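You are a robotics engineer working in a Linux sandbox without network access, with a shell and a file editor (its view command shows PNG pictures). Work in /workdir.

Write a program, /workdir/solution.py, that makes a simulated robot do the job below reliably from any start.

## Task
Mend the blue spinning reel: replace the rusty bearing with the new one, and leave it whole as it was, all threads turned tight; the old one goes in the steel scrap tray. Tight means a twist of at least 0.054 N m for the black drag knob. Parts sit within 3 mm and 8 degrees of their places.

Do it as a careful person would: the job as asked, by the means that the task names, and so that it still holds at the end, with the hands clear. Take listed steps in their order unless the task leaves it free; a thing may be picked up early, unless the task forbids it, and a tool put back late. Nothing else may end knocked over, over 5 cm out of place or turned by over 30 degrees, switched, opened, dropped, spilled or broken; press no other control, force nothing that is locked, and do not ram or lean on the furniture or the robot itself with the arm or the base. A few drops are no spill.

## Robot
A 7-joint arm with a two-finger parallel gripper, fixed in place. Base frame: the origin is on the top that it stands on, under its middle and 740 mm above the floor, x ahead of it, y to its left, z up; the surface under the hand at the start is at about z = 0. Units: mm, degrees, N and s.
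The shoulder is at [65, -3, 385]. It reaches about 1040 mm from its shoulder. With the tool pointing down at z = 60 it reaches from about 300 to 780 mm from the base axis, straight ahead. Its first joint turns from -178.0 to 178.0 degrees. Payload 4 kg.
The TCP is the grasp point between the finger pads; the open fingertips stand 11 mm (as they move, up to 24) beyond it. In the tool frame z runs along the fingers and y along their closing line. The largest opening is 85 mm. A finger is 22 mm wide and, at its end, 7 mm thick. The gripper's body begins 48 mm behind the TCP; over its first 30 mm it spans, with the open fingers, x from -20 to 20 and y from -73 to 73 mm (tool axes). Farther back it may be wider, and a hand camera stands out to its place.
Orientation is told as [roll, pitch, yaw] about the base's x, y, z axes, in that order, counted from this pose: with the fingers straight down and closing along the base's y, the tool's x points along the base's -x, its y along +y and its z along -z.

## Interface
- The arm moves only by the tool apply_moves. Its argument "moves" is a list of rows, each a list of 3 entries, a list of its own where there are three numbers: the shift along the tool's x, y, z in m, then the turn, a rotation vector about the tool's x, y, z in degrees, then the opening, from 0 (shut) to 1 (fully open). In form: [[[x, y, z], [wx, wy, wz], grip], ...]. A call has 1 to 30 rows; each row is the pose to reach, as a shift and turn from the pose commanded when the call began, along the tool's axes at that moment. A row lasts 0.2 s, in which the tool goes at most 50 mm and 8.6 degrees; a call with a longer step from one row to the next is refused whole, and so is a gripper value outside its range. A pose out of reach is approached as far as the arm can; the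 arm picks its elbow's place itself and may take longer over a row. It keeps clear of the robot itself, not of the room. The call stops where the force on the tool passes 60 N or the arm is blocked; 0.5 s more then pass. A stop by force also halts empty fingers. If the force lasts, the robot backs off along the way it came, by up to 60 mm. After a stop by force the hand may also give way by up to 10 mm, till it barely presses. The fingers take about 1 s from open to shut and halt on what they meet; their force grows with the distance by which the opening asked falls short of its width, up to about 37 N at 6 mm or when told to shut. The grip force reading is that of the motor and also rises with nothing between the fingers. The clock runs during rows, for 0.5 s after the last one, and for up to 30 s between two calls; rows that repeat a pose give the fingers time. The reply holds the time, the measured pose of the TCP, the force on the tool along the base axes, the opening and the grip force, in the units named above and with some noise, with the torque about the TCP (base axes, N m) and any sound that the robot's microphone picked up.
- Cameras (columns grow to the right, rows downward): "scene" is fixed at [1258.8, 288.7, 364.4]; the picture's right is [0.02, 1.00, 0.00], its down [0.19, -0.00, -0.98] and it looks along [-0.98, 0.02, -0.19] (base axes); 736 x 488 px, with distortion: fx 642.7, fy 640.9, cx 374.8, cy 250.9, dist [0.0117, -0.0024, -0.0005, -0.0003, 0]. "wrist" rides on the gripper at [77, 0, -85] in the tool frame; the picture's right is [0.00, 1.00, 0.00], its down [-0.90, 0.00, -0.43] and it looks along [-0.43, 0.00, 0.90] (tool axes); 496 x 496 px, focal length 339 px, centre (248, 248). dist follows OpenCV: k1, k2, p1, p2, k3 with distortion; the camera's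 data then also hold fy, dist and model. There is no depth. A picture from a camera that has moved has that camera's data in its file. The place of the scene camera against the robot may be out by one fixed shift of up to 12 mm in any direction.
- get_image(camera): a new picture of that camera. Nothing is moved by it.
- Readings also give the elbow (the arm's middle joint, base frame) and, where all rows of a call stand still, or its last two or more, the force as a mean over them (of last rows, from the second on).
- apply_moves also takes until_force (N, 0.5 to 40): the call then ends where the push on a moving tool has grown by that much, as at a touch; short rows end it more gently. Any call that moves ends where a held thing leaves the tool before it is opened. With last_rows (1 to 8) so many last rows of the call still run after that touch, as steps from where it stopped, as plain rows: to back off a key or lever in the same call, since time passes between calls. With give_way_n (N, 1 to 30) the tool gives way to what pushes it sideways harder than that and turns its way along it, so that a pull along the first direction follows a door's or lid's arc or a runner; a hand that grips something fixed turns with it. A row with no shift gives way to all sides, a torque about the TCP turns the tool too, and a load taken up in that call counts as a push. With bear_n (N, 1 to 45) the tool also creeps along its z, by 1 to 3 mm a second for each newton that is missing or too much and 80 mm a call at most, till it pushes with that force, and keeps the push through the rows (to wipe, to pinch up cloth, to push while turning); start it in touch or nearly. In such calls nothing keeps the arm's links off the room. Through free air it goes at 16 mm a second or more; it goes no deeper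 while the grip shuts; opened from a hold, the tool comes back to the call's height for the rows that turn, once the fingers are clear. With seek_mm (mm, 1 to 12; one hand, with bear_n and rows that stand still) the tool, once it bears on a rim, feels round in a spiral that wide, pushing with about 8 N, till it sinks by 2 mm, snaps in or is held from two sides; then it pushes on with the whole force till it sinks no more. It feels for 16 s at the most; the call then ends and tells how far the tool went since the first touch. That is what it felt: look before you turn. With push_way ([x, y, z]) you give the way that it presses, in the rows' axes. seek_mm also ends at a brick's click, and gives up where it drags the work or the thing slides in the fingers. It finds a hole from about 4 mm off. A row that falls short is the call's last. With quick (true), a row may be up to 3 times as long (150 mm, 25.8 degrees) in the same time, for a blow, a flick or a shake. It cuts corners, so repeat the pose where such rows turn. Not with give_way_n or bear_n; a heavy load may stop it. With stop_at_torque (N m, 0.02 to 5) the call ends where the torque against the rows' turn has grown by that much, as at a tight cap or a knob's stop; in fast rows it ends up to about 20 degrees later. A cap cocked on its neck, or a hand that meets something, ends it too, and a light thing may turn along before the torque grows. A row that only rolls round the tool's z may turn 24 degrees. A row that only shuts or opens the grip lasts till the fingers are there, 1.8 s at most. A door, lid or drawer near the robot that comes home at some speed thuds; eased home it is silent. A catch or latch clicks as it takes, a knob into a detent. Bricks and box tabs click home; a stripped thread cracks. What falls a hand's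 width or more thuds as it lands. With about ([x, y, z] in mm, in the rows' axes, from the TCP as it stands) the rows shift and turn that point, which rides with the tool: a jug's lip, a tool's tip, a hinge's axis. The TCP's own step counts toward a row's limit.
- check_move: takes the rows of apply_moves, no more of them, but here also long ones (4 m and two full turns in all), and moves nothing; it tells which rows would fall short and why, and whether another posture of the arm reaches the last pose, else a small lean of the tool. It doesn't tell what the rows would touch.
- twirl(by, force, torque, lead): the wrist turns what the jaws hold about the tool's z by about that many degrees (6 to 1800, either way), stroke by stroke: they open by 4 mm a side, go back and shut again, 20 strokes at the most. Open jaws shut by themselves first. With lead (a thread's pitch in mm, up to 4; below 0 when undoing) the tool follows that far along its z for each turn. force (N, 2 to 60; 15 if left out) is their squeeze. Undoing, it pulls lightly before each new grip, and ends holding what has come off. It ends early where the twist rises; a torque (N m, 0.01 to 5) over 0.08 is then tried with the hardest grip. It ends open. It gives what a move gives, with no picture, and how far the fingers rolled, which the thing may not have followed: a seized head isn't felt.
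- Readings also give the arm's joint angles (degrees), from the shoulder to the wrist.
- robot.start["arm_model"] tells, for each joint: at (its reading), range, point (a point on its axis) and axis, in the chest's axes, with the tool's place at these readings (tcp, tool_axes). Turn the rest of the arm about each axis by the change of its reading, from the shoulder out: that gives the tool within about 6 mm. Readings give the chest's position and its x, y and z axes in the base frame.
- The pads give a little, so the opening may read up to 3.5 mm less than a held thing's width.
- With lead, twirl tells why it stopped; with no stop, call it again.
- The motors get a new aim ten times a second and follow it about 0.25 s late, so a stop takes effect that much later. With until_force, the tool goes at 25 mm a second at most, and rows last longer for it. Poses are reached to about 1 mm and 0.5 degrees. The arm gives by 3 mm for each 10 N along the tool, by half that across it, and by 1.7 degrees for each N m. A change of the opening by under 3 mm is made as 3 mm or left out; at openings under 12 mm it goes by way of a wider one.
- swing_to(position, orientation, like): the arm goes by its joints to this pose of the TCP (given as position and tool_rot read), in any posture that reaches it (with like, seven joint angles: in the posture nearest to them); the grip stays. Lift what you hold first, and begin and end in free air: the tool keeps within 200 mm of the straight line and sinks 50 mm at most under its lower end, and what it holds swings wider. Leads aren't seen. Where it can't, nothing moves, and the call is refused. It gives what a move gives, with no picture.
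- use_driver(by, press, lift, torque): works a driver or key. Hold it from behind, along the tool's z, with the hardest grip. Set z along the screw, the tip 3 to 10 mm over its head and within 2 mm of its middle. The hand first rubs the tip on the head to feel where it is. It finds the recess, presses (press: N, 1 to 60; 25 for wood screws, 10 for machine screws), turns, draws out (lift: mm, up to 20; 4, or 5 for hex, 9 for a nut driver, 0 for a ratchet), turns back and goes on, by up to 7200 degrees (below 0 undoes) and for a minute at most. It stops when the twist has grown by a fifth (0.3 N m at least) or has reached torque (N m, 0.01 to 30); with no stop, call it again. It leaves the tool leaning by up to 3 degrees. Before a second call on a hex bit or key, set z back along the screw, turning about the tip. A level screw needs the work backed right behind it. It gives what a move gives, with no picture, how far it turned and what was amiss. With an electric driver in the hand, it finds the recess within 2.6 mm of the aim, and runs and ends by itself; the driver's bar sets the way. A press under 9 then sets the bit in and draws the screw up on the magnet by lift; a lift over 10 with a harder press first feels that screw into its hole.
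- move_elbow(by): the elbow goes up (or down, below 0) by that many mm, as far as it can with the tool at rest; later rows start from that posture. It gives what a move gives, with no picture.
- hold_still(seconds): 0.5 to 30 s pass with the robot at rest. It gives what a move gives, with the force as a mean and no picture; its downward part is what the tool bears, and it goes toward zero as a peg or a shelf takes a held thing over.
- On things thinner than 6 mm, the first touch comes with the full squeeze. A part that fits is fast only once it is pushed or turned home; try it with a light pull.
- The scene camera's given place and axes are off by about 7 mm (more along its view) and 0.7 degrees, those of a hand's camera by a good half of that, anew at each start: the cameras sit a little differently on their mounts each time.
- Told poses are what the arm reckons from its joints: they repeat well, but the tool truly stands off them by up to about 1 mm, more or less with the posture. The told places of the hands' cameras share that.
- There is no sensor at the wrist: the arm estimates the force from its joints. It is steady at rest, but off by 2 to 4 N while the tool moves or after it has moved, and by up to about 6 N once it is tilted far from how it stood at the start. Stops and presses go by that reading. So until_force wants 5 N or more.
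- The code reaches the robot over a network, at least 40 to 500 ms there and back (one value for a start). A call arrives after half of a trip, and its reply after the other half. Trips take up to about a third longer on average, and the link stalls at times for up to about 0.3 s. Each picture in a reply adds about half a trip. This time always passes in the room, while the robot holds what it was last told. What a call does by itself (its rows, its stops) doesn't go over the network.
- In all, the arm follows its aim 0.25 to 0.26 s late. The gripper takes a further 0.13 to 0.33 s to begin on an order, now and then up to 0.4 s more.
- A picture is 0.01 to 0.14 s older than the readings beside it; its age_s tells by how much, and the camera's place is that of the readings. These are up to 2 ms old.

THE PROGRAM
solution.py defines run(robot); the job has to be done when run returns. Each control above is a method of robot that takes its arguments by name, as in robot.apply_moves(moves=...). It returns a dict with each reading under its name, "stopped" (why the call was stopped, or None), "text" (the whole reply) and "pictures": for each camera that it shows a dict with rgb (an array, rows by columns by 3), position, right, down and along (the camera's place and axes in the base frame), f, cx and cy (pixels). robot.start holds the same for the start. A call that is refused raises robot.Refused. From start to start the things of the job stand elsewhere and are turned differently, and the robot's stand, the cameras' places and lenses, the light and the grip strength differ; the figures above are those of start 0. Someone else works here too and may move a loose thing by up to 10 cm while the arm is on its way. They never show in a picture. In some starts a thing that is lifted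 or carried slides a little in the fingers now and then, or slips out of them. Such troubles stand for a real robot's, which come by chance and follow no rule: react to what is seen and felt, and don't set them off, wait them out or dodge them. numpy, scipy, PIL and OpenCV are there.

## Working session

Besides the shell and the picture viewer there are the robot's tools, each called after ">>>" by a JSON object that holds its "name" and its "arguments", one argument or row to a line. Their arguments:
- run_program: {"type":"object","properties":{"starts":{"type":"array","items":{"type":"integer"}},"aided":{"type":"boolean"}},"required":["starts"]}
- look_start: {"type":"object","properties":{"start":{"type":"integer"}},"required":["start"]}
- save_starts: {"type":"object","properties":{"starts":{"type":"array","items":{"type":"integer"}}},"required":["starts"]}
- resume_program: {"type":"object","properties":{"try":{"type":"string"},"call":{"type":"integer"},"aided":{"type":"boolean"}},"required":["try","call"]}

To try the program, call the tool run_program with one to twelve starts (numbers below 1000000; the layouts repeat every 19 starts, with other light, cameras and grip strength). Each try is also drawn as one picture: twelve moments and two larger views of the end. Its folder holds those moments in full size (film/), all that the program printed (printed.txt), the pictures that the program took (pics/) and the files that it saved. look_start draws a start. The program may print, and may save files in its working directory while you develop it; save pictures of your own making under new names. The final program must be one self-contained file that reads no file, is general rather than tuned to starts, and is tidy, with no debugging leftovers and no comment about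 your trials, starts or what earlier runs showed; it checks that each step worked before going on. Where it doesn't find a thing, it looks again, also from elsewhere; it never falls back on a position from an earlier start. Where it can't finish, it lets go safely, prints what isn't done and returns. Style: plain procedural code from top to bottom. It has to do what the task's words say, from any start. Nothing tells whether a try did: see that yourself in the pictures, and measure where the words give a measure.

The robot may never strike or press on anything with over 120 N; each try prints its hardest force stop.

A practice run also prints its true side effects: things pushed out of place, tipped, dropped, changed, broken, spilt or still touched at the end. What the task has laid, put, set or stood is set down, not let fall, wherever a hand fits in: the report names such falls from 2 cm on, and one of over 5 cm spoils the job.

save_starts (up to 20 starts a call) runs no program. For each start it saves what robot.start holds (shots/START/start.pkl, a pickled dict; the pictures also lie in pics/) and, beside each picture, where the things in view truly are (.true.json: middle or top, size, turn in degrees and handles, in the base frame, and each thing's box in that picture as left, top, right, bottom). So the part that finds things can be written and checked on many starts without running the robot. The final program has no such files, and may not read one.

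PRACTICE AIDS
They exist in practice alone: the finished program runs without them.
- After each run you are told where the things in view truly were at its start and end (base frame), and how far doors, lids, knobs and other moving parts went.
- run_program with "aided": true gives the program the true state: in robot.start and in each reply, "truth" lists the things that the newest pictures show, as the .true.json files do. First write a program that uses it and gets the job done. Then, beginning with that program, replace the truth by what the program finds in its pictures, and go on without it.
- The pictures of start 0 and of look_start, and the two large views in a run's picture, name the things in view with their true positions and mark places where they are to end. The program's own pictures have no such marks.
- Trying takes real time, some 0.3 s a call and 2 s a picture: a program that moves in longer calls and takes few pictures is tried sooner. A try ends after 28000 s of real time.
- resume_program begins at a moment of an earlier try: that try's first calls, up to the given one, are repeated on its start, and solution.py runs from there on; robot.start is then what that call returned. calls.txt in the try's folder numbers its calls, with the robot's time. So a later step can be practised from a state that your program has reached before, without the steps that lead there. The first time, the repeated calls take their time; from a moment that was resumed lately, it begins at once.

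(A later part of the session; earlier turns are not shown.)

View /workdir/W.png

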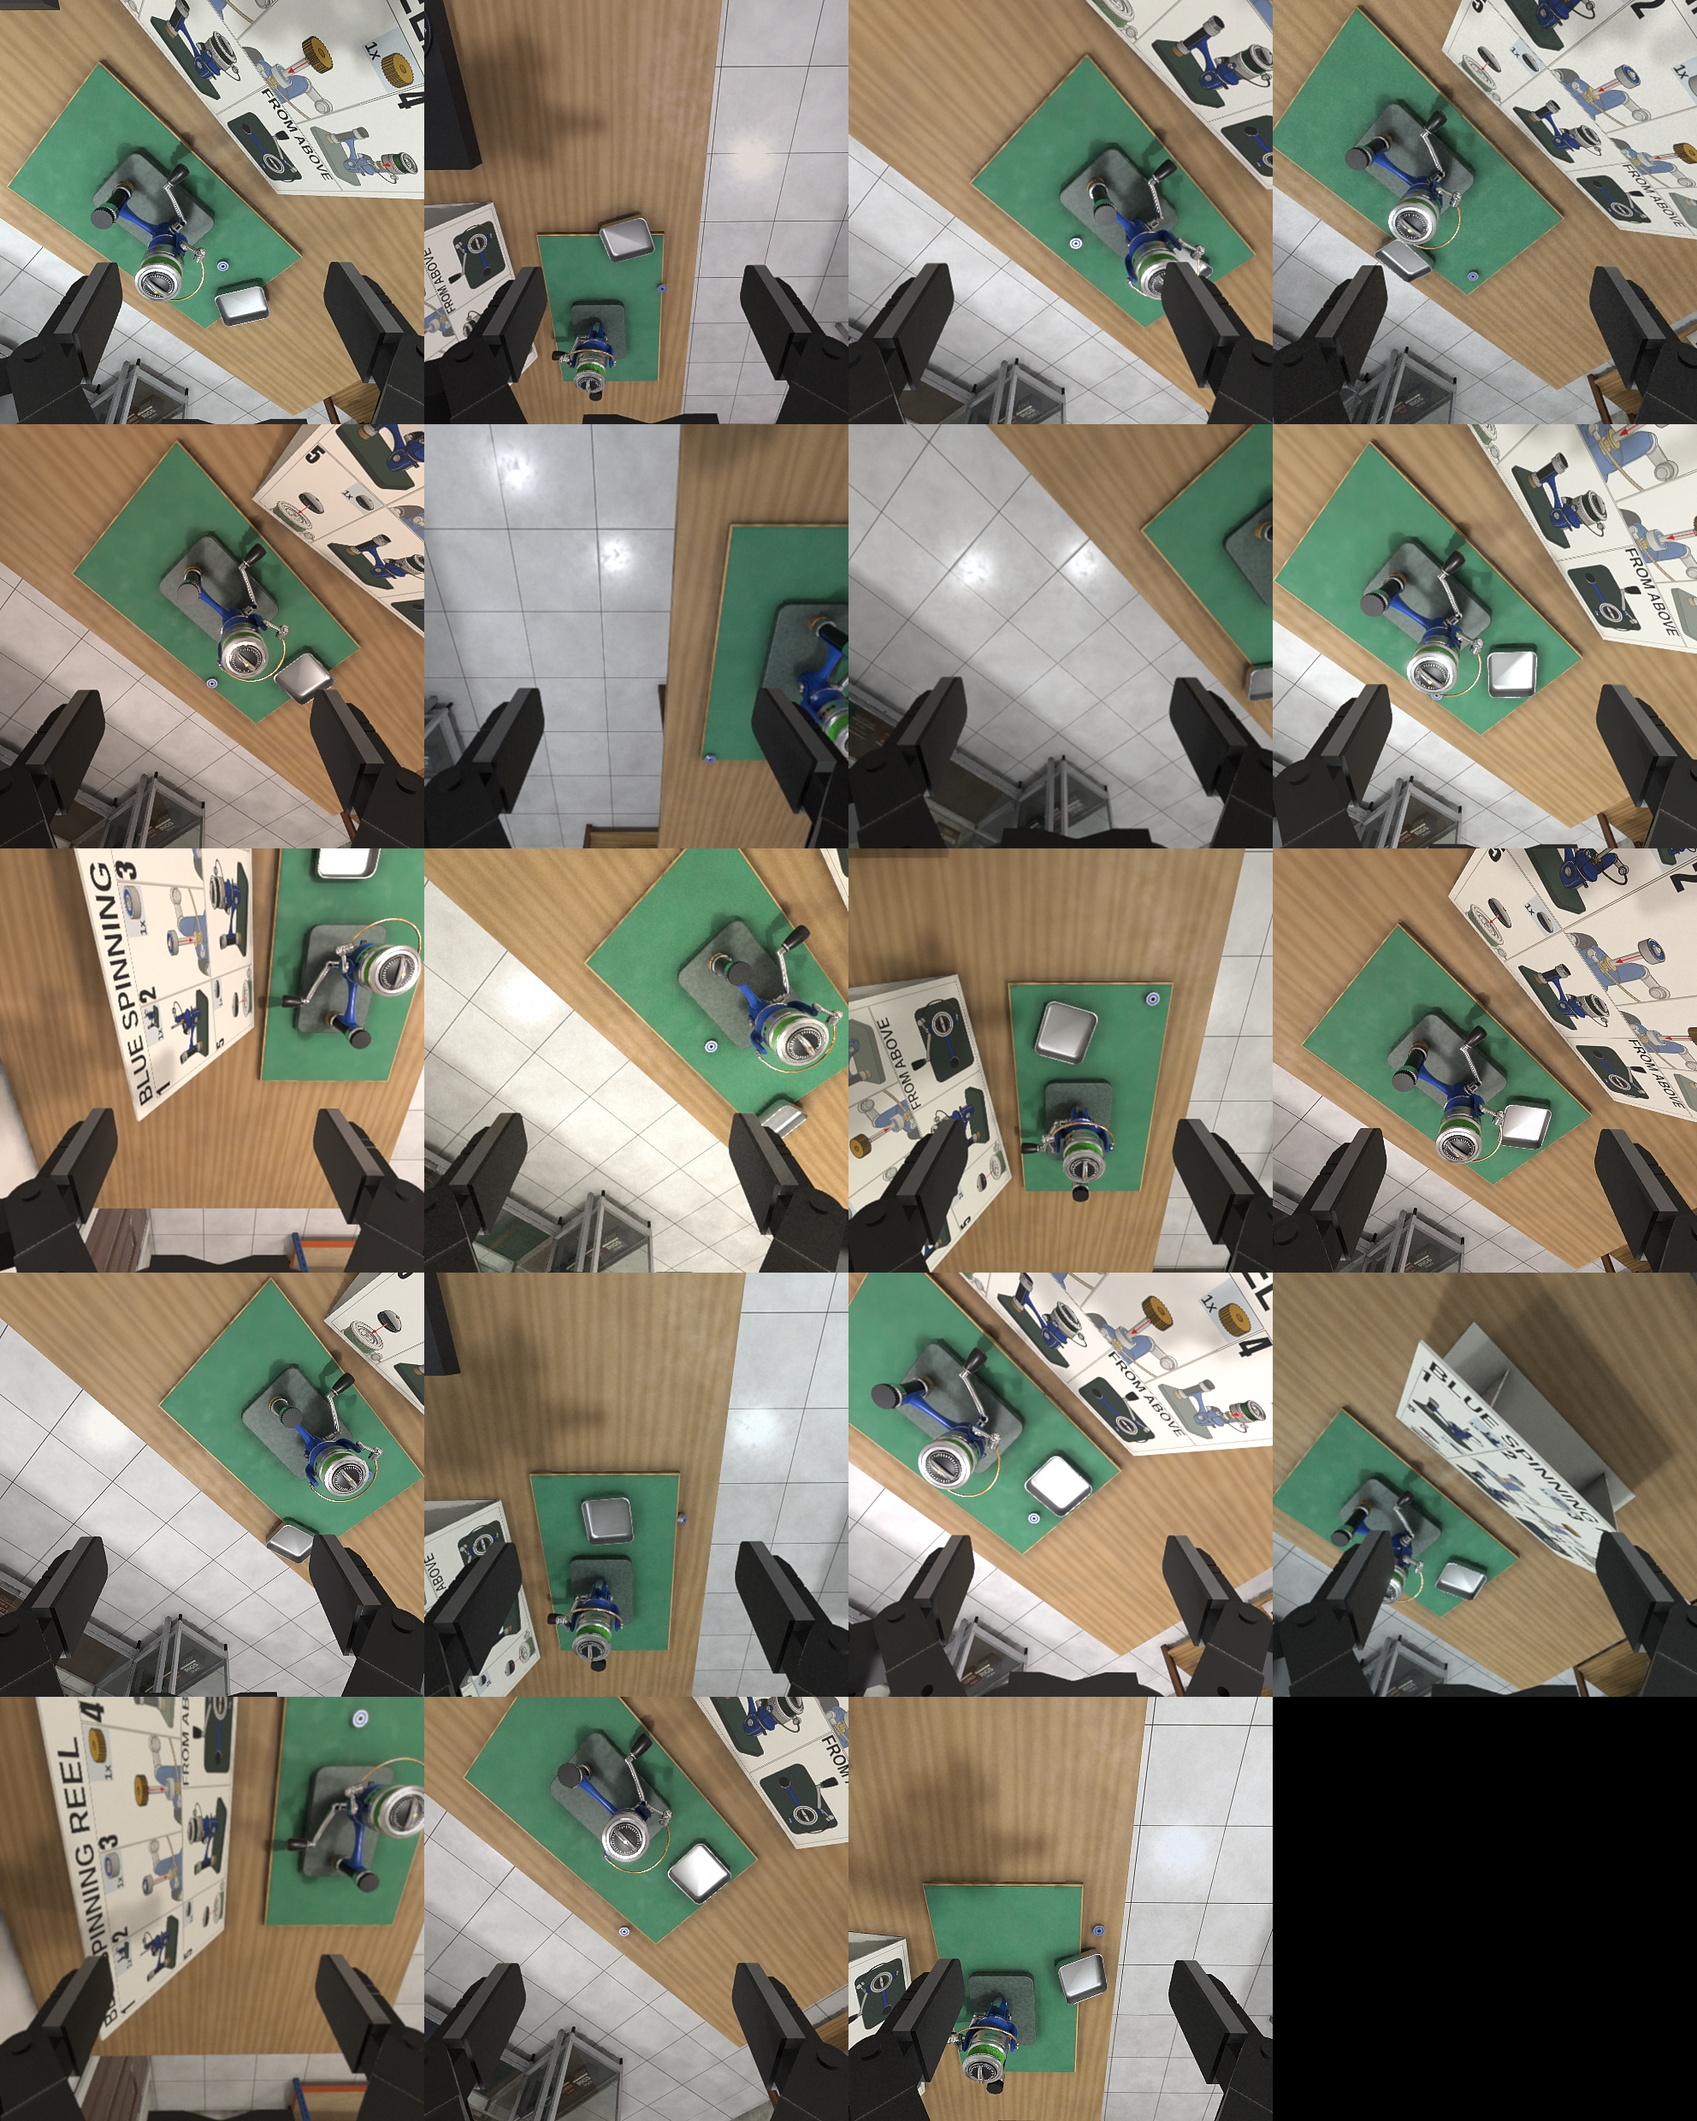

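View /workdir/S1.png

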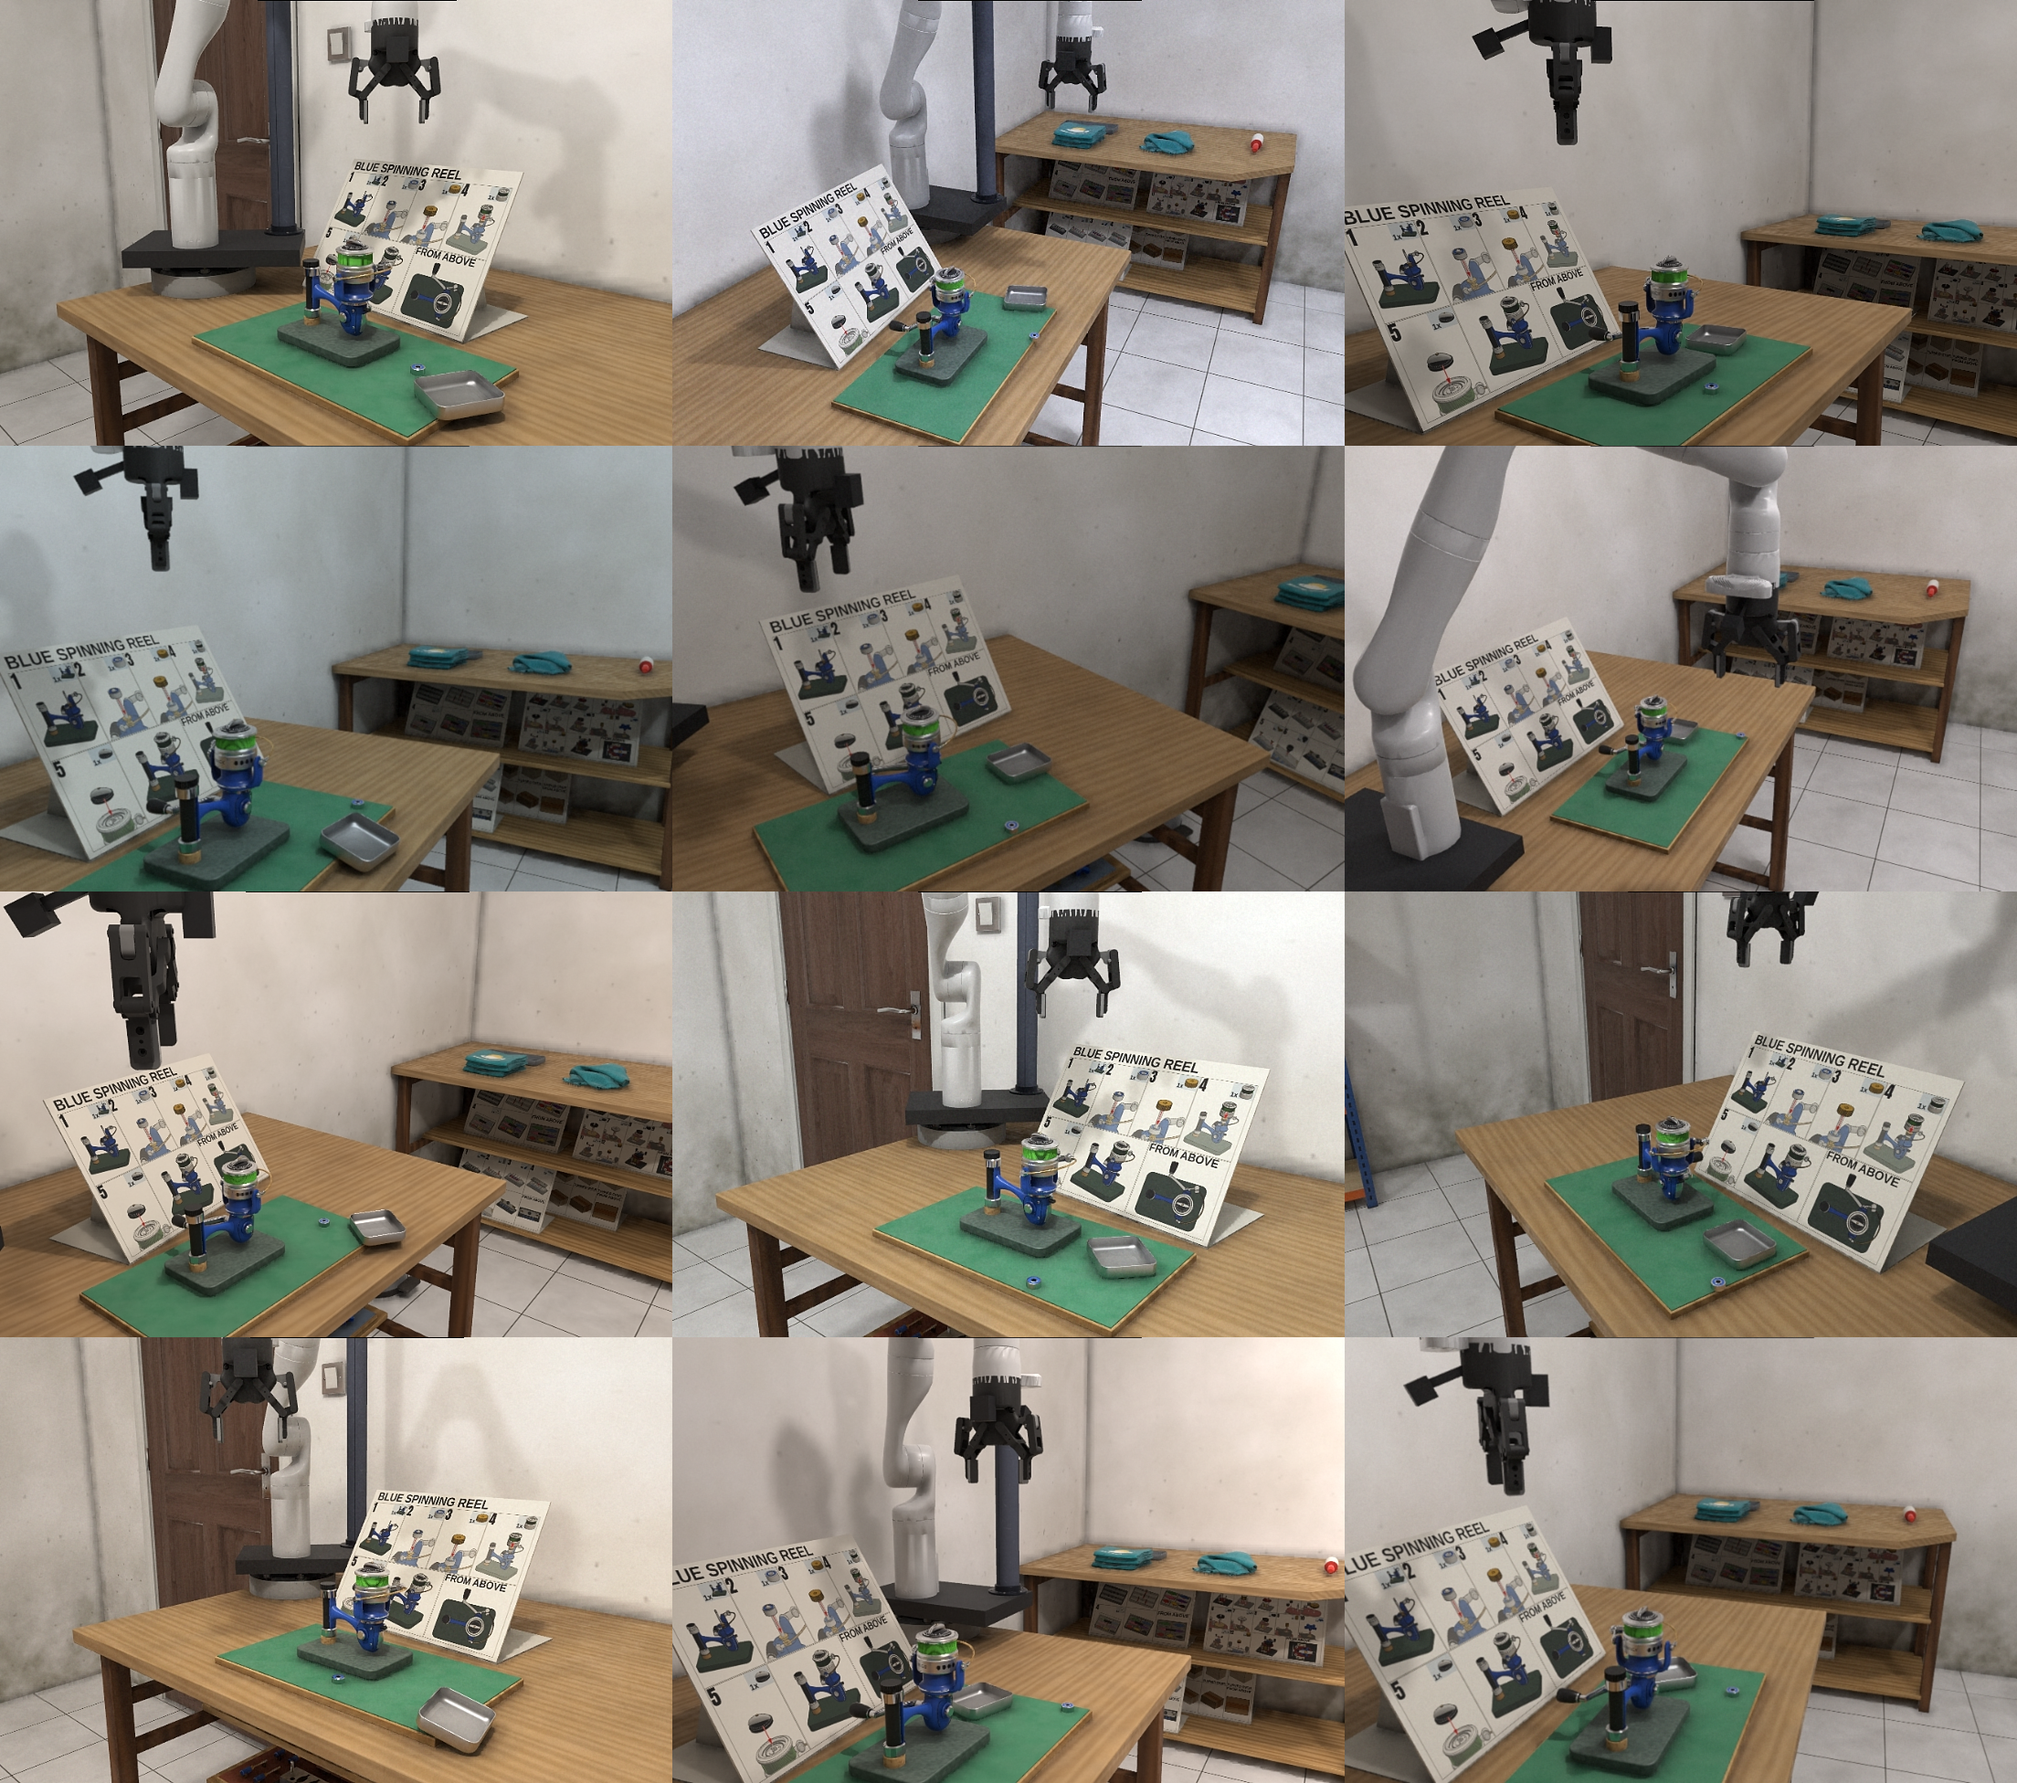

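```bash
cd /workdir; cat > lib0.py <<'EOF'
import numpy as np, cv2, time, json, pickle
from scipy.spatial.transform import Rotation as Rot
R0 = np.diag([-1., 1., -1.])
S = {}
def rotm(rpy): return Rot.from_euler('xyz', rpy, degrees=True).as_matrix() @ R0
def note(r, tag=''):
    S['r'] = r
    S['p'] = np.array(r['position'], float); S['R'] = rotm(r['tool_rot'])
    print(tag, 't', r['time'], 'p', r['position'], r['tool_rot'], 'F', r['contact_force'], 'T', r['torque'], 'w', r['width'], 'gf', r['grip_force'], 'stop', r['stopped'], list(r.get('pictures', {})))
    std = ('time','position','tool_rot','contact_force','torque','width','grip_force','joint angles','elbow','chest')
    ex = [l for l in r['text'].split('\n') if not l.startswith(std)]
    if ex: print('     >>', ' | '.join(ex))
    return r
def go(robot, p=None, R=None, grip=None, step=40., astep=8., hold=0, tag='go', **kw):
    if grip is not None: S['g'] = grip
    p = S['p'] if p is None else np.array(p, float)
    R = S['R'] if R is None else R
    while True:
        d = S['R'].T @ (p - S['p'])
        w = Rot.from_matrix(S['R'].T @ R).as_rotvec(degrees=True)
        n = max(1, int(np.ceil(max(np.linalg.norm(d) / step, np.linalg.norm(w) / astep))))
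        m = min(n, 30 - hold)
        rows = [[list(d * (i + 1) / n / 1000), list(w * (i + 1) / n), S['g']] for i in range(m)]
        rows += [rows[-1]] * hold
        r = note(robot.apply_moves(moves=rows, **kw), tag)
        if m == n or r['stopped']: return r
def grip(robot, g):
    S['g'] = g
    return note(robot.apply_moves(moves=[[[0, 0, 0], [0, 0, 0], g]]), 'grip')
def snap(robot, name, cam='wrist'):
    r = robot.get_image(camera=cam)
    pic = r['pictures'][cam]
    cv2.imwrite(name + '.png', pic['rgb'][..., ::-1])
    pickle.dump(dict(pic=pic, truth=r.get('truth'), p=S['p'], R=S['R'], w=S['r']['width']), open(name + '.pkl', 'wb'))
    return r
CAM = np.array([77., 0, -85]); AL = np.array([-0.43, 0, 0.903]); AL /= np.linalg.norm(AL)
def view(target, yaw, pitch, dist):
    R = Rot.from_euler('z', yaw, degrees=True).as_matrix() @ Rot.from_euler('y', pitch, degrees=True).as_matrix() @ R0
    return np.array(target, float) - R @ AL * dist - R @ CAM, R
def down(yaw): return rotm([0, 0, yaw])
def truth(r, name):
    for t in r['truth']:
        if t['name'] == name: return t
EOF
cat > body.py <<'EOF'
def run(robot):
    note(robot.start); S['g'] = 1.0
    print(robot.start['truth'])
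    K = np.array([407., 315, 177])
    p, R = view([137+20, 423-20, 140], 130, -25, 330)
    print(p)
    go(robot, [400, 250, 380], down(130))
    go(robot, p + [0,0,50], R)
    snap(robot, 'leaf0')
    for i,(a,b) in enumerate([(-60,50),(60,50),(-110,-20)]):
        u=np.array([np.cos(np.radians(40)),np.sin(np.radians(40)),0])
        p, R = view(np.array([137, 423, 140+b])+u*a, 130, -20, 200)
        p[2]=max(p[2],230)
        go(robot, p, R)
        snap(robot, f'leaf{i+1}')
    go(robot, [400, 280, 330], down(45))
    for i,y in enumerate([45, 0, -45]):
        go(robot, K + [0, 0, 45], down(y))
        r=snap(robot, f'knob{i}')
    print(r.get('truth'))
    p, R = view([407,315,150], -45, -35, 170)
    go(robot, K + [0, 0, 100], R)
    go(robot, p, R)
    snap(robot, 'side0')
EOF
cat lib0.py body.py > solution.py
```

```text
(no output)
```

>>> {"name": "run_program", "arguments": {
  "starts": [0],
  "aided": true
}}

```text
start 0: the program ran to its end; ended at 23 s after 19 calls; force stops 0; side effects: none; picture: runs/002_start0/film.png
truly, at the start (base frame, mm): new bearing middle [489.0, 397.0, 18.0], turned 172.0 degrees; spool with green line middle [407.0, 315.0, 148.0], turned 45.0 degrees; black drag knob middle [407.0, 315.0, 177.0], turned 45.0 degrees; scrap top [573.0, 435.0, 18.0], turned -73.0 degrees; spinning reel leaflet middle [137.0, 423.0, 133.0], turned 40.0 degrees; blue spinning reel middle [368.0, 305.0, 94.0], turned 45.0 degrees; reel service board middle [410.0, 297.0, 7.0], turned 45.0 degrees
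truly, at the end (base frame, mm): new bearing middle [489.0, 397.0, 18.0], turned 172.0 degrees; spool with green line middle [407.0, 315.0, 148.0], turned 45.0 degrees; black drag knob middle [407.0, 315.0, 177.0], turned 45.0 degrees; scrap top [573.0, 435.0, 18.0], turned -73.0 degrees; blue spinning reel middle [368.0, 305.0, 94.0], turned 45.0 degrees; reel service board middle [410.0, 297.0, 7.0], turned 45.0 degrees; spinning reel leaflet middle [137.0, 423.0, 133.0], turned 40.0 degrees; steel scrap tray middle [573.0, 435.0, 24.0], turned -73.0 degrees
nd 0.0 degrees) | joints allow a turn about the tool's z of: [360.0, 0.0]
go t 11.3 p [79.2, 320.5, 230.7] [-0.4, -19.9, 129.9] F [-1.0, -1.3, 1.9] T [0.12, -0.16, -0.18] w 85.1 gf 0.2 stop None []
     >> joints allow a turn about the tool's z of: [360.0, -40.0]
go t 14.5 p [400.2, 281.5, 328.8] [-0.1, 0.4, 45.1] F [-1.6, -1.3, -0.9] T [0.05, -0.23, -0.17] w 85.1 gf 0.0 stop None []
     >> joints allow a turn about the tool's z of: [360.0, -50.0]
go t 15.7 p [407.1, 316.3, 222.1] [0.1, 0.3, 45.3] F [-0.5, -1.6, 1.0] T [0.07, -0.08, -0.1] w 85.1 gf 0.1 stop None []
     >> joints allow a turn about the tool's z of: [360.0, -50.0]
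go t 17.8 p [407.1, 314.5, 222.0] [0.0, -0.3, -0.2] F [0.3, 0.6, -1.2] T [-0.15, 0.05, -0.21] w 85.1 gf 0.0 stop None []
     >> joints allow a turn about the tool's z of: [360.0, -100.0]
go t 19.9 p [406.8, 315.0, 221.7] [0.1, -0.1, -45.0] F [-0.8, -0.2, -0.2] T [0.1, -0.18, -0.05] w 85.1 gf 0.0 stop None []
     >> joints allow a turn about the tool's z of: [320.0, -140.0]
[{'name': 'new bearing', 'centre': [489.0, 397.0, 18.0], 'size': [20.0, 20.0, 9.0], 'yaw': 172.0, 'tilt': 0, 'foot_top_z': [14.0, 23.0]}, {'name': 'spool with green line', 'centre': [407.0, 315.0, 148.0], 'size': [57.0, 55.0, 47.0], 'yaw': 45.0, 'tilt': 0, 'foot_top_z': [125.0, 172.0]}, {'name': 'black drag knob', 'centre': [407.0, 315.0, 177.0], 'size': [35.0, 35.0, 16.0], 'yaw': 45.0, 'tilt': 0, 'foot_top_z': [169.0, 185.0]}, {'name': 'scrap', 'top': [573.0, 435.0, 18.0], 'size': [84.0, 74.0], 'yaw': -73.0}, {'name': 'blue spinning reel', 'centre': [368.0, 305.0, 94.0], 'size': [179.0, 156.0, 160.0], 'yaw': 45.0, 'tilt': 0, 'foot_top_z': [14.0, 174.0]}, {'name': 'reel service board', 'centre': [410.0, 297.0, 7.0], 'size': [440.0, 250.0, 14.0], 'yaw': 45.0, 'tilt': 0, 'foot_top_z': [0.0, 14.0]}, {'name': 'steel scrap tray', 'centre': [573.0, 435.0, 24.0], 'size': [90.0, 80.0, 20.0], 'yaw': -73.0, 'tilt': 0, 'foot_top_z': [14.0, 34.0]}, {'name': 'spinning reel leaflet', 'centre': [137.0, 423.0, 133.0], 'size': [420.0, 193.0, 265.0], 'yaw': 40.0, 'tilt': 0, 'foot_top_z': [0.0, 265.0]}]
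go t 21.7 p [407.0, 315.6, 277.4] [0.1, -34.8, -45.1] F [-1.8, -0.9, -2.2] T [0.01, -0.31, 0.1] w 85.1 gf 0.2 stop None []
     >> joints allow a turn about the tool's z of: [220.0, -150.0]
go t 22.8 p [381.8, 340.0, 208.2] [0.1, -35.1, -45.2] F [-1.0, -2.2, -2.9] T [0.18, -0.29, 0.12] w 85.1 gf 0.1 stop None []
     >> joints allow a turn about the tool's z of: [210.0, -150.0]
```

```bash
cd /workdir; ls -R runs/002_start0 | head -60; cat runs/002_start0/calls.txt | head; head -c 2500 runs/002_start0/printed.txt | tail -c 1400; cat > mont.py <<'EOF'
import sys,cv2,numpy as np
out=sys.argv[1]; nc=int(sys.argv[2]); sc=float(sys.argv[3]); fs=sys.argv[4:]
ims=[]
for f in fs:
    crop=None
    if ':' in f: f,c=f.split(':'); crop=list(map(int,c.split(',')))
    im=cv2.imread(f)
    if crop: im=im[crop[1]:crop[3],crop[0]:crop[2]]
    ims.append(cv2.resize(im,None,fx=sc,fy=sc,interpolation=cv2.INTER_CUBIC if sc>1 else cv2.INTER_AREA))
h=max(i.shape[0] for i in ims);w=max(i.shape[1] for i in ims)
nr=(len(ims)+nc-1)//nc
M=np.zeros((nr*h,nc*w,3),np.uint8)
for k,i in enumerate(ims): M[k//nc*h:k//nc*h+i.shape[0],k%nc*w:k%nc*w+i.shape[1]]=i
cv2.imwrite(out,M)
EOF
d=runs/002_start0; python3 mont.py m.png 4 1 $d/leaf?.png $d/knob?.png $d/side0.png
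```

```text
runs/002_start0:
calls.txt
film
film.png
knob0.pkl
knob0.png
knob1.pkl
knob1.png
knob2.pkl
knob2.png
leaf0.pkl
leaf0.png
leaf1.pkl
leaf1.png
leaf2.pkl
leaf2.png
leaf3.pkl
leaf3.png
pics
printed.txt
side0.pkl
side0.png
solution.py

runs/002_start0/film:
00_0s.png
01_0s.png
02_6s.png
03_6s.png
04_11s.png
05_11s.png
06_18s.png
07_18s.png
08_23s.png
09_23s.png
10_23s.png
11_23s.png

runs/002_start0/pics:
000_scene.json
000_scene.png
000_wrist.json
000_wrist.png
004_wrist.json
004_wrist.png
006_wrist.json
006_wrist.png
008_wrist.json
008_wrist.png
011_wrist.json
011_wrist.png
014_wrist.json
014_wrist.png
017_wrist.json
017_wrist.png
019_wrist.json
019_wrist.png
022_wrist.json
022_wrist.png
1 4.0 s apply_moves
2 5.6 s apply_moves
3 5.8 s get_image
4 7.5 s apply_moves
5 7.6 s get_image
6 9.4 s apply_moves
7 9.6 s get_image
8 11.3 s apply_moves
9 11.4 s get_image
10 14.5 s apply_moves
 289.01754971 305.57411727]
go t 4.0 p [370.8, 277.9, 375.5] [-0.1, -0.1, 102.2] F [-0.3, -0.5, 0.6] T [0.01, -0.13, -0.06] w 85.1 gf 0.1 stop None []
     >> out of reach, approached as far as the arm can: row 14 (row 14: joint 6, 7 at its end (1 is at the shoulder); short by 7.0 mm and 5.0 degrees) | joints allow a turn about the tool's z of: [360.0, 0.0]
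go t 5.6 p [251.4, 289.2, 355.6] [-0.2, -25.2, 130.2] F [1.8, 0.0, 1.1] T [0.02, 0.24, 0.01] w 85.1 gf 0.1 stop None []
     >> joints allow a turn about the tool's z of: [360.0, 0.0]
go t 7.5 p [117.4, 352.5, 276.0] [0.2, -19.9, 129.8] F [0.3, -0.7, 1.1] T [0.1, -0.12, -0.03] w 85.1 gf 0.1 stop None []
     >> joints allow a turn about the tool's z of: [360.0, -20.0]
go t 9.4 p [207.2, 428.5, 276.7] [0.1, -20.1, 129.8] F [-0.5, -1.2, 1.1] T [0.1, -0.25, -0.1] w 85.1 gf 0.0 stop None []
     >> out of reach, approached as far as the arm can: row 4 (row 4: joint 6, 7 at its end (1 is at the shoulder); short by 4.0 mm and 0.0 degrees) | joints allow a turn about the tool's z of: [360.0, 0.0]
go t 11.3 p [79.2, 320.5, 230.7] [-0.4, -19.9, 129.9] F [-1.0, -1.3, 1.9] T [0.12, -0.16, -0.18] w 85.1 gf 0.2 stop None []
     >> joints allow a turn about the tool's z of: [360.0, -40.0]
go t 14.5 p [400.2, 281.5, 328.8] [-0.1, 0.4, 45.1] F [-1.6, -1.3, -0.9] T [0.05, -0.23, -0.17] w 85.1 gf 0.0 stop None []
     >> joints allow a turn 
```

View /workdir/m.png

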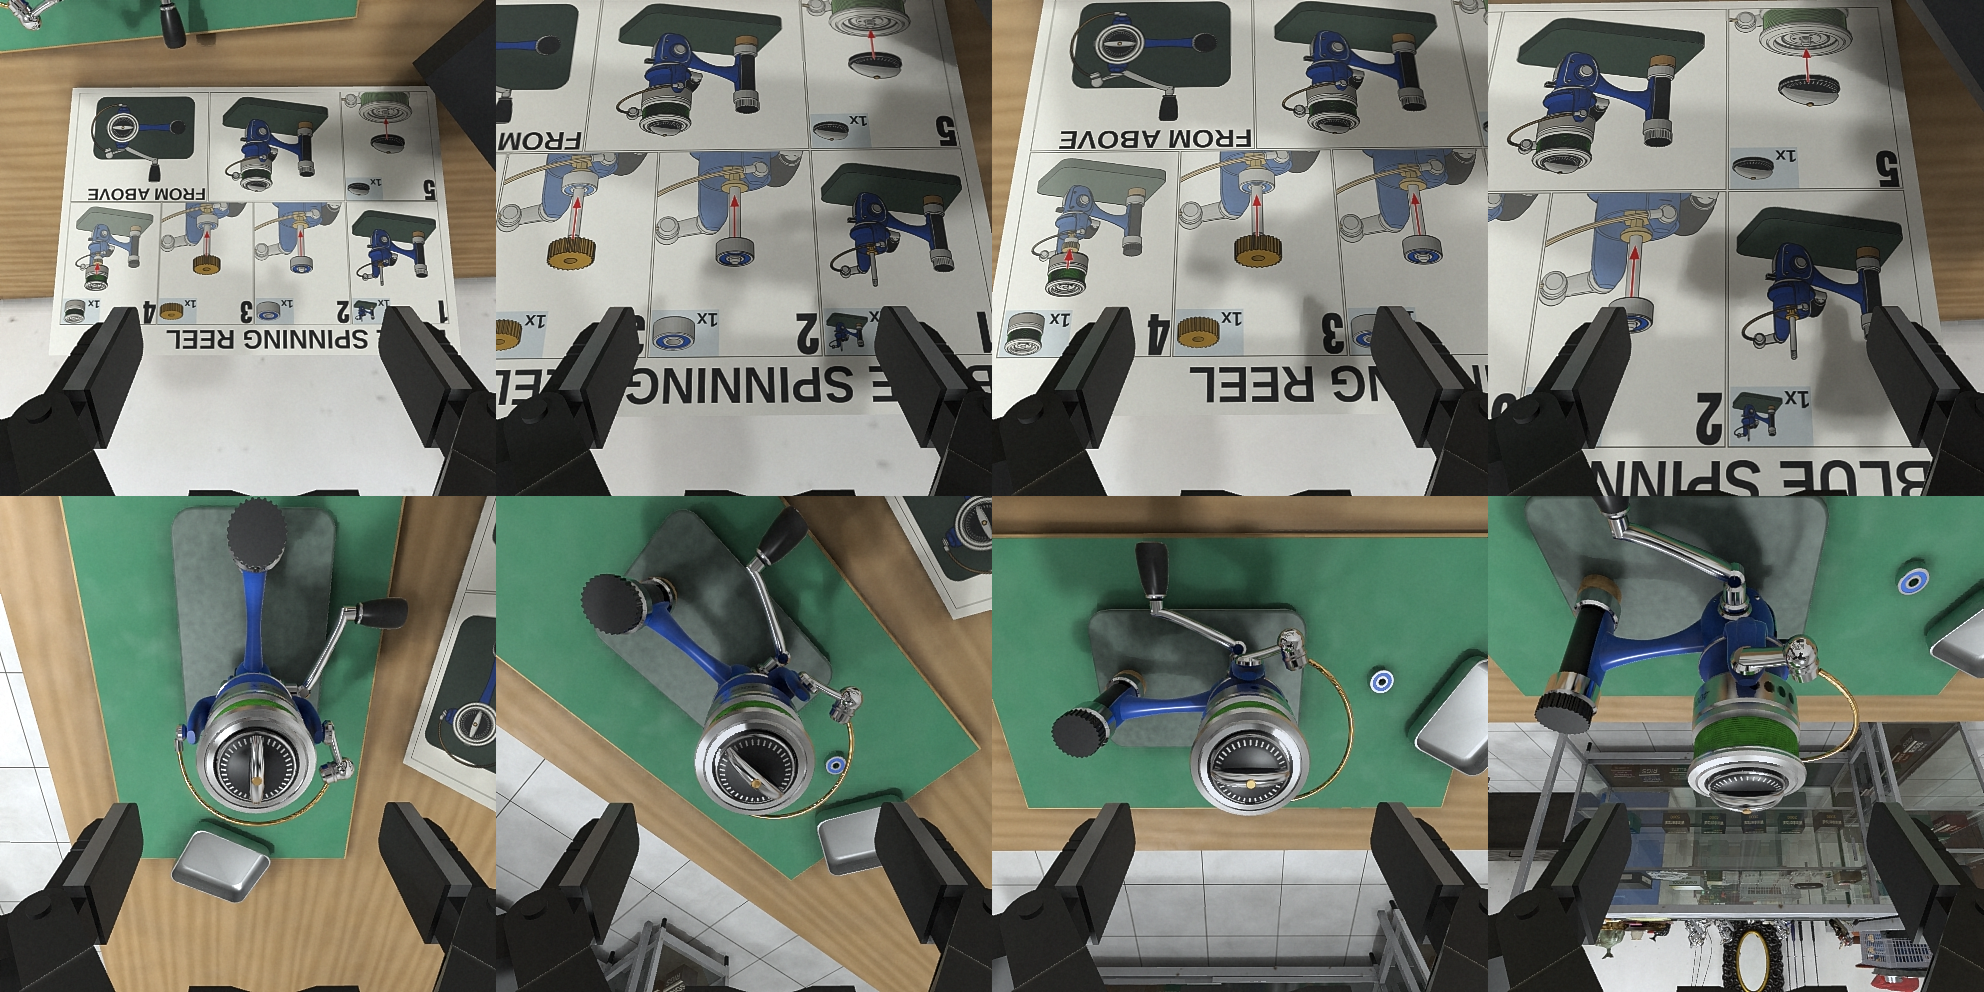

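```bash
cd /workdir; d=runs/002_start0; python3 mont.py m.png 3 3 $d/knob0.png:160,160,360,340 $d/knob2.png:160,160,360,340 $d/side0.png:170,150,370,330 $d/leaf1.png:30,130,230,310 $d/leaf1.png:300,0,496,180 $d/leaf3.png:60,180,260,360
```

```text
(no output)
```

View /workdir/m.png

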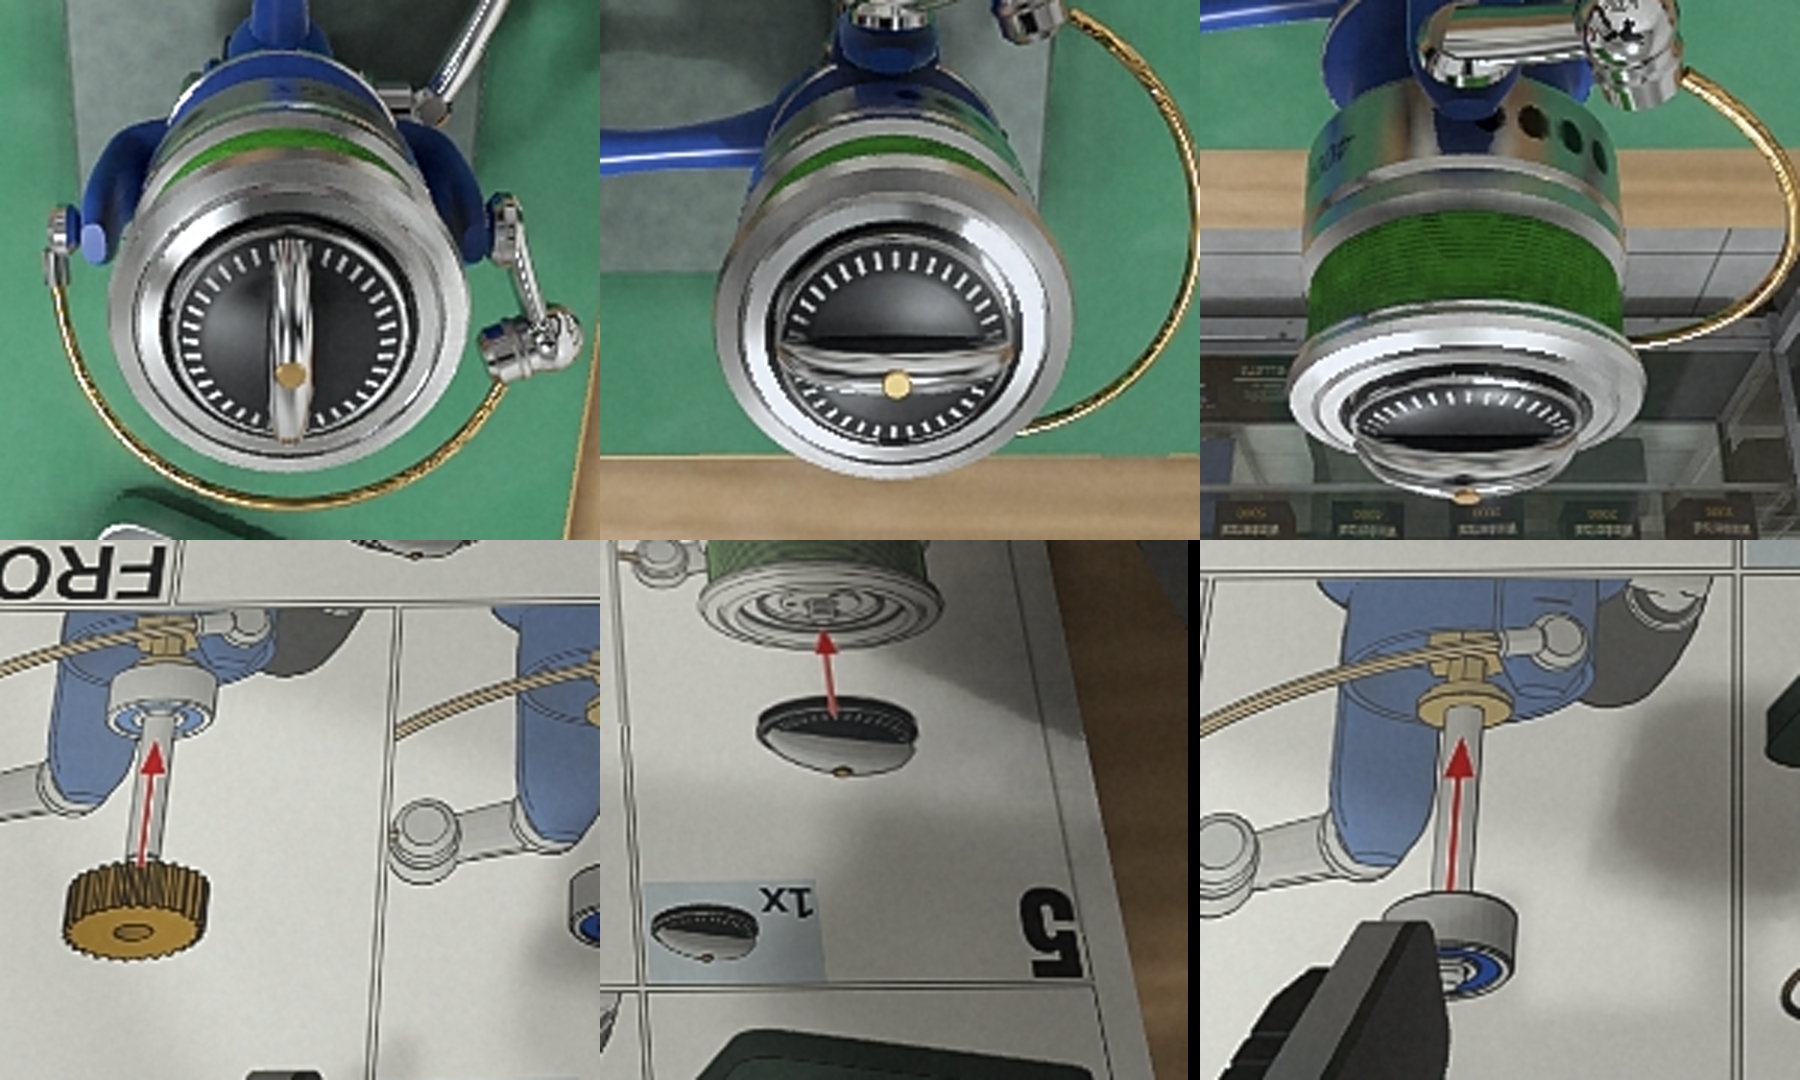

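```bash
cd /workdir; sed -i "s/^    std = .*/    std = ('time','position','tool_rot','contact_force','torque','width','grip_force','joint angles','elbow','chest','joints allow')/" lib0.py
cat >> lib0.py <<'EOF'
def goto(robot, p, R=None, **kw):
    r = go(robot, p, R, **kw)
    if not r['stopped'] and np.linalg.norm(S['p'] - p) > 0.35:
        r = go(robot, p, R, **kw)
    return r
def touch(robot, dz, f=6, tag='touch'):
    return go(robot, S['p'] + [0, 0, -dz], step=1.5, until_force=f, tag=tag)
EOF
cat > body.py <<'EOF'
def run(robot):
    note(robot.start); S['g'] = 1.0
    K = np.array([407., 315, 0])
    B = np.array([470., 250, 0])
    go(robot, B + [0, 0, 300], down(-45))
    B = np.array([380., 170, 0])
    go(robot, B + [0, 0, 300], down(-45))
    for g in [0, 0.1, 0.25, 0.45, 0.7]:
        goto(robot, B + [0, 0, 50], grip=g)
        touch(robot, 25)
        note(robot.hold_still(seconds=0.5), 'still')
        go(robot, B + [0, 0, 50])
    go(robot, B + [0, 0, 260])
    go(robot, K + [0, 0, 260], down(-135))
    for w in [0, 12, 24, 38, 46]:
        goto(robot, K + [0, 0, 215], down(-135), grip=w / 85)
        touch(robot, 25)
        note(robot.hold_still(seconds=0.5), 'still')
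        go(robot, K + [0, 0, 215])
    goto(robot, K + [0, 0, 215], down(-135), grip=24 / 85)
    goto(robot, K + [0, 0, 202], down(-135))
    grip(robot, 0)
    snap(robot, 'fin')
    print(S['r']['text'])
    print(snap(robot, 'fin_s', 'scene')['truth'])
EOF
cat lib0.py body.py > solution.py
```

```text
(no output)
```

>>> {"name": "run_program", "arguments": {
  "starts": [0],
  "aided": true
}}

```text
start 0: the program ran to its end; ended at 89 s after 61 calls; force stops 0; side effects: drag knob is still touched; picture: runs/003_start0/film.png
truly, at the start (base frame, mm): new bearing middle [489.0, 397.0, 18.0], turned 172.0 degrees; spool with green line middle [407.0, 315.0, 148.0], turned 45.0 degrees; black drag knob middle [407.0, 315.0, 177.0], turned 45.0 degrees; scrap top [573.0, 435.0, 18.0], turned -73.0 degrees; spinning reel leaflet middle [137.0, 423.0, 133.0], turned 40.0 degrees; blue spinning reel middle [368.0, 305.0, 94.0], turned 45.0 degrees; reel service board middle [410.0, 297.0, 7.0], turned 45.0 degrees
truly, at the end (base frame, mm): new bearing middle [489.0, 397.0, 18.0], turned 172.0 degrees; spool with green line middle [407.0, 315.0, 148.0], turned 45.0 degrees; black drag knob middle [407.0, 315.0, 177.0], turned 45.0 degrees; scrap top [573.0, 435.0, 18.0], turned -73.0 degrees; blue spinning reel middle [368.0, 305.0, 94.0], turned 45.0 degrees; reel service board middle [410.0, 297.0, 7.0], turned 45.0 degrees; steel scrap tray middle [573.0, 435.0, 24.0], turned -73.0 degrees; spinning reel leaflet middle [137.0, 423.0, 133.0], turned 40.0 degrees
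 the tool got
still t 82.5 p [407.5, 315.1, 193.5] [0.0, 0.0, -135.1] F [-0.6, 0.0, 0.5] T [0.1, -0.07, -0.1] w 46.1 gf 0.2 stop None []
     >> mean force: [-0.44, 0.0, 0.56]
go t 83.4 p [406.4, 315.0, 215.0] [0.0, 0.0, -135.1] F [-0.5, -0.3, -1.3] T [0.05, -0.07, -0.15] w 46.1 gf 0.1 stop None []
go t 84.7 p [407.6, 315.0, 214.6] [0.0, 0.0, -135.1] F [-0.3, -0.1, -1.6] T [-0.02, -0.01, -0.13] w 24.0 gf 0.0 stop None []
go t 85.6 p [406.7, 315.0, 214.8] [0.0, 0.0, -134.6] F [-0.6, -0.9, -0.6] T [0.08, -0.1, -0.11] w 24.0 gf 0.2 stop None []
go t 86.4 p [407.3, 314.5, 202.1] [0.0, -0.1, -135.1] F [0.6, 0.1, 0.3] T [-0.08, 0.04, -0.01] w 24.0 gf 0.1 stop None []
go t 87.2 p [406.9, 315.7, 202.5] [0.0, 0.0, -135.1] F [0.9, 0.3, 0.0] T [-0.18, 0.16, -0.11] w 24.0 gf 0.1 stop None []
grip t 88.7 p [407.3, 315.2, 202.3] [0.1, 0.0, -135.1] F [1.9, -0.7, -1.1] T [-0.36, -0.03, -0.06] w 6.4 gf 36.9 stop None []
     >> mean force: [1.34, -0.01, -0.71]
time: 88.7
position: [407.3, 315.2, 202.3]
tool_rot: [0.1, 0.0, -135.1]
contact_force: [1.9, -0.7, -1.1]
mean force: [1.34, -0.01, -0.71]
torque: [-0.36, -0.03, -0.06]
width: 6.4
grip_force: 36.9
joint angles: [56.0, 36.0, 21.1, 99.3, -16.4, 47.8, 17.4]
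elbow: [204.0, 203.0, 724.1]
joints allow a turn about the tool's z of: [230.0, -230.0]
chest position: [0.1, 0.0, 384.7]
chest axes: [[1.0, 0.0, 0.0], [0.0, 1.0, 0.0], [0.0, 0.0, 1.0]]
[{'name': 'new bearing', 'centre': [489.0, 397.0, 18.0], 'size': [20.0, 20.0, 9.0], 'yaw': 172.0, 'tilt': 0, 'foot_top_z': [14.0, 23.0]}, {'name': 'spool with green line', 'centre': [407.0, 315.0, 148.0], 'size': [57.0, 55.0, 47.0], 'yaw': 45.0, 'tilt': 0, 'foot_top_z': [125.0, 172.0]}, {'name': 'black drag knob', 'centre': [407.0, 315.0, 177.0], 'size': [35.0, 35.0, 16.0], 'yaw': 45.0, 'tilt': 0, 'foot_top_z': [169.0, 185.0]}, {'name': 'scrap', 'top': [573.0, 435.0, 18.0], 'size': [84.0, 74.0], 'yaw': -73.0}, {'name': 'blue spinning reel', 'centre': [368.0, 305.0, 94.0], 'size': [179.0, 156.0, 160.0], 'yaw': 45.0, 'tilt': 0, 'foot_top_z': [14.0, 174.0]}, {'name': 'reel service board', 'centre': [410.0, 297.0, 7.0], 'size': [440.0, 250.0, 14.0], 'yaw': 45.0, 'tilt': 0, 'foot_top_z': [0.0, 14.0]}, {'name': 'steel scrap tray', 'centre': [573.0, 435.0, 24.0], 'size': [90.0, 80.0, 20.0], 'yaw': -73.0, 'tilt': 0, 'foot_top_z': [14.0, 34.0]}, {'name': 'spinning reel leaflet', 'centre': [137.0, 423.0, 133.0], 'size': [420.0, 193.0, 265.0], 'yaw': 40.0, 'tilt': 0, 'foot_top_z': [0.0, 265.0]}]
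```

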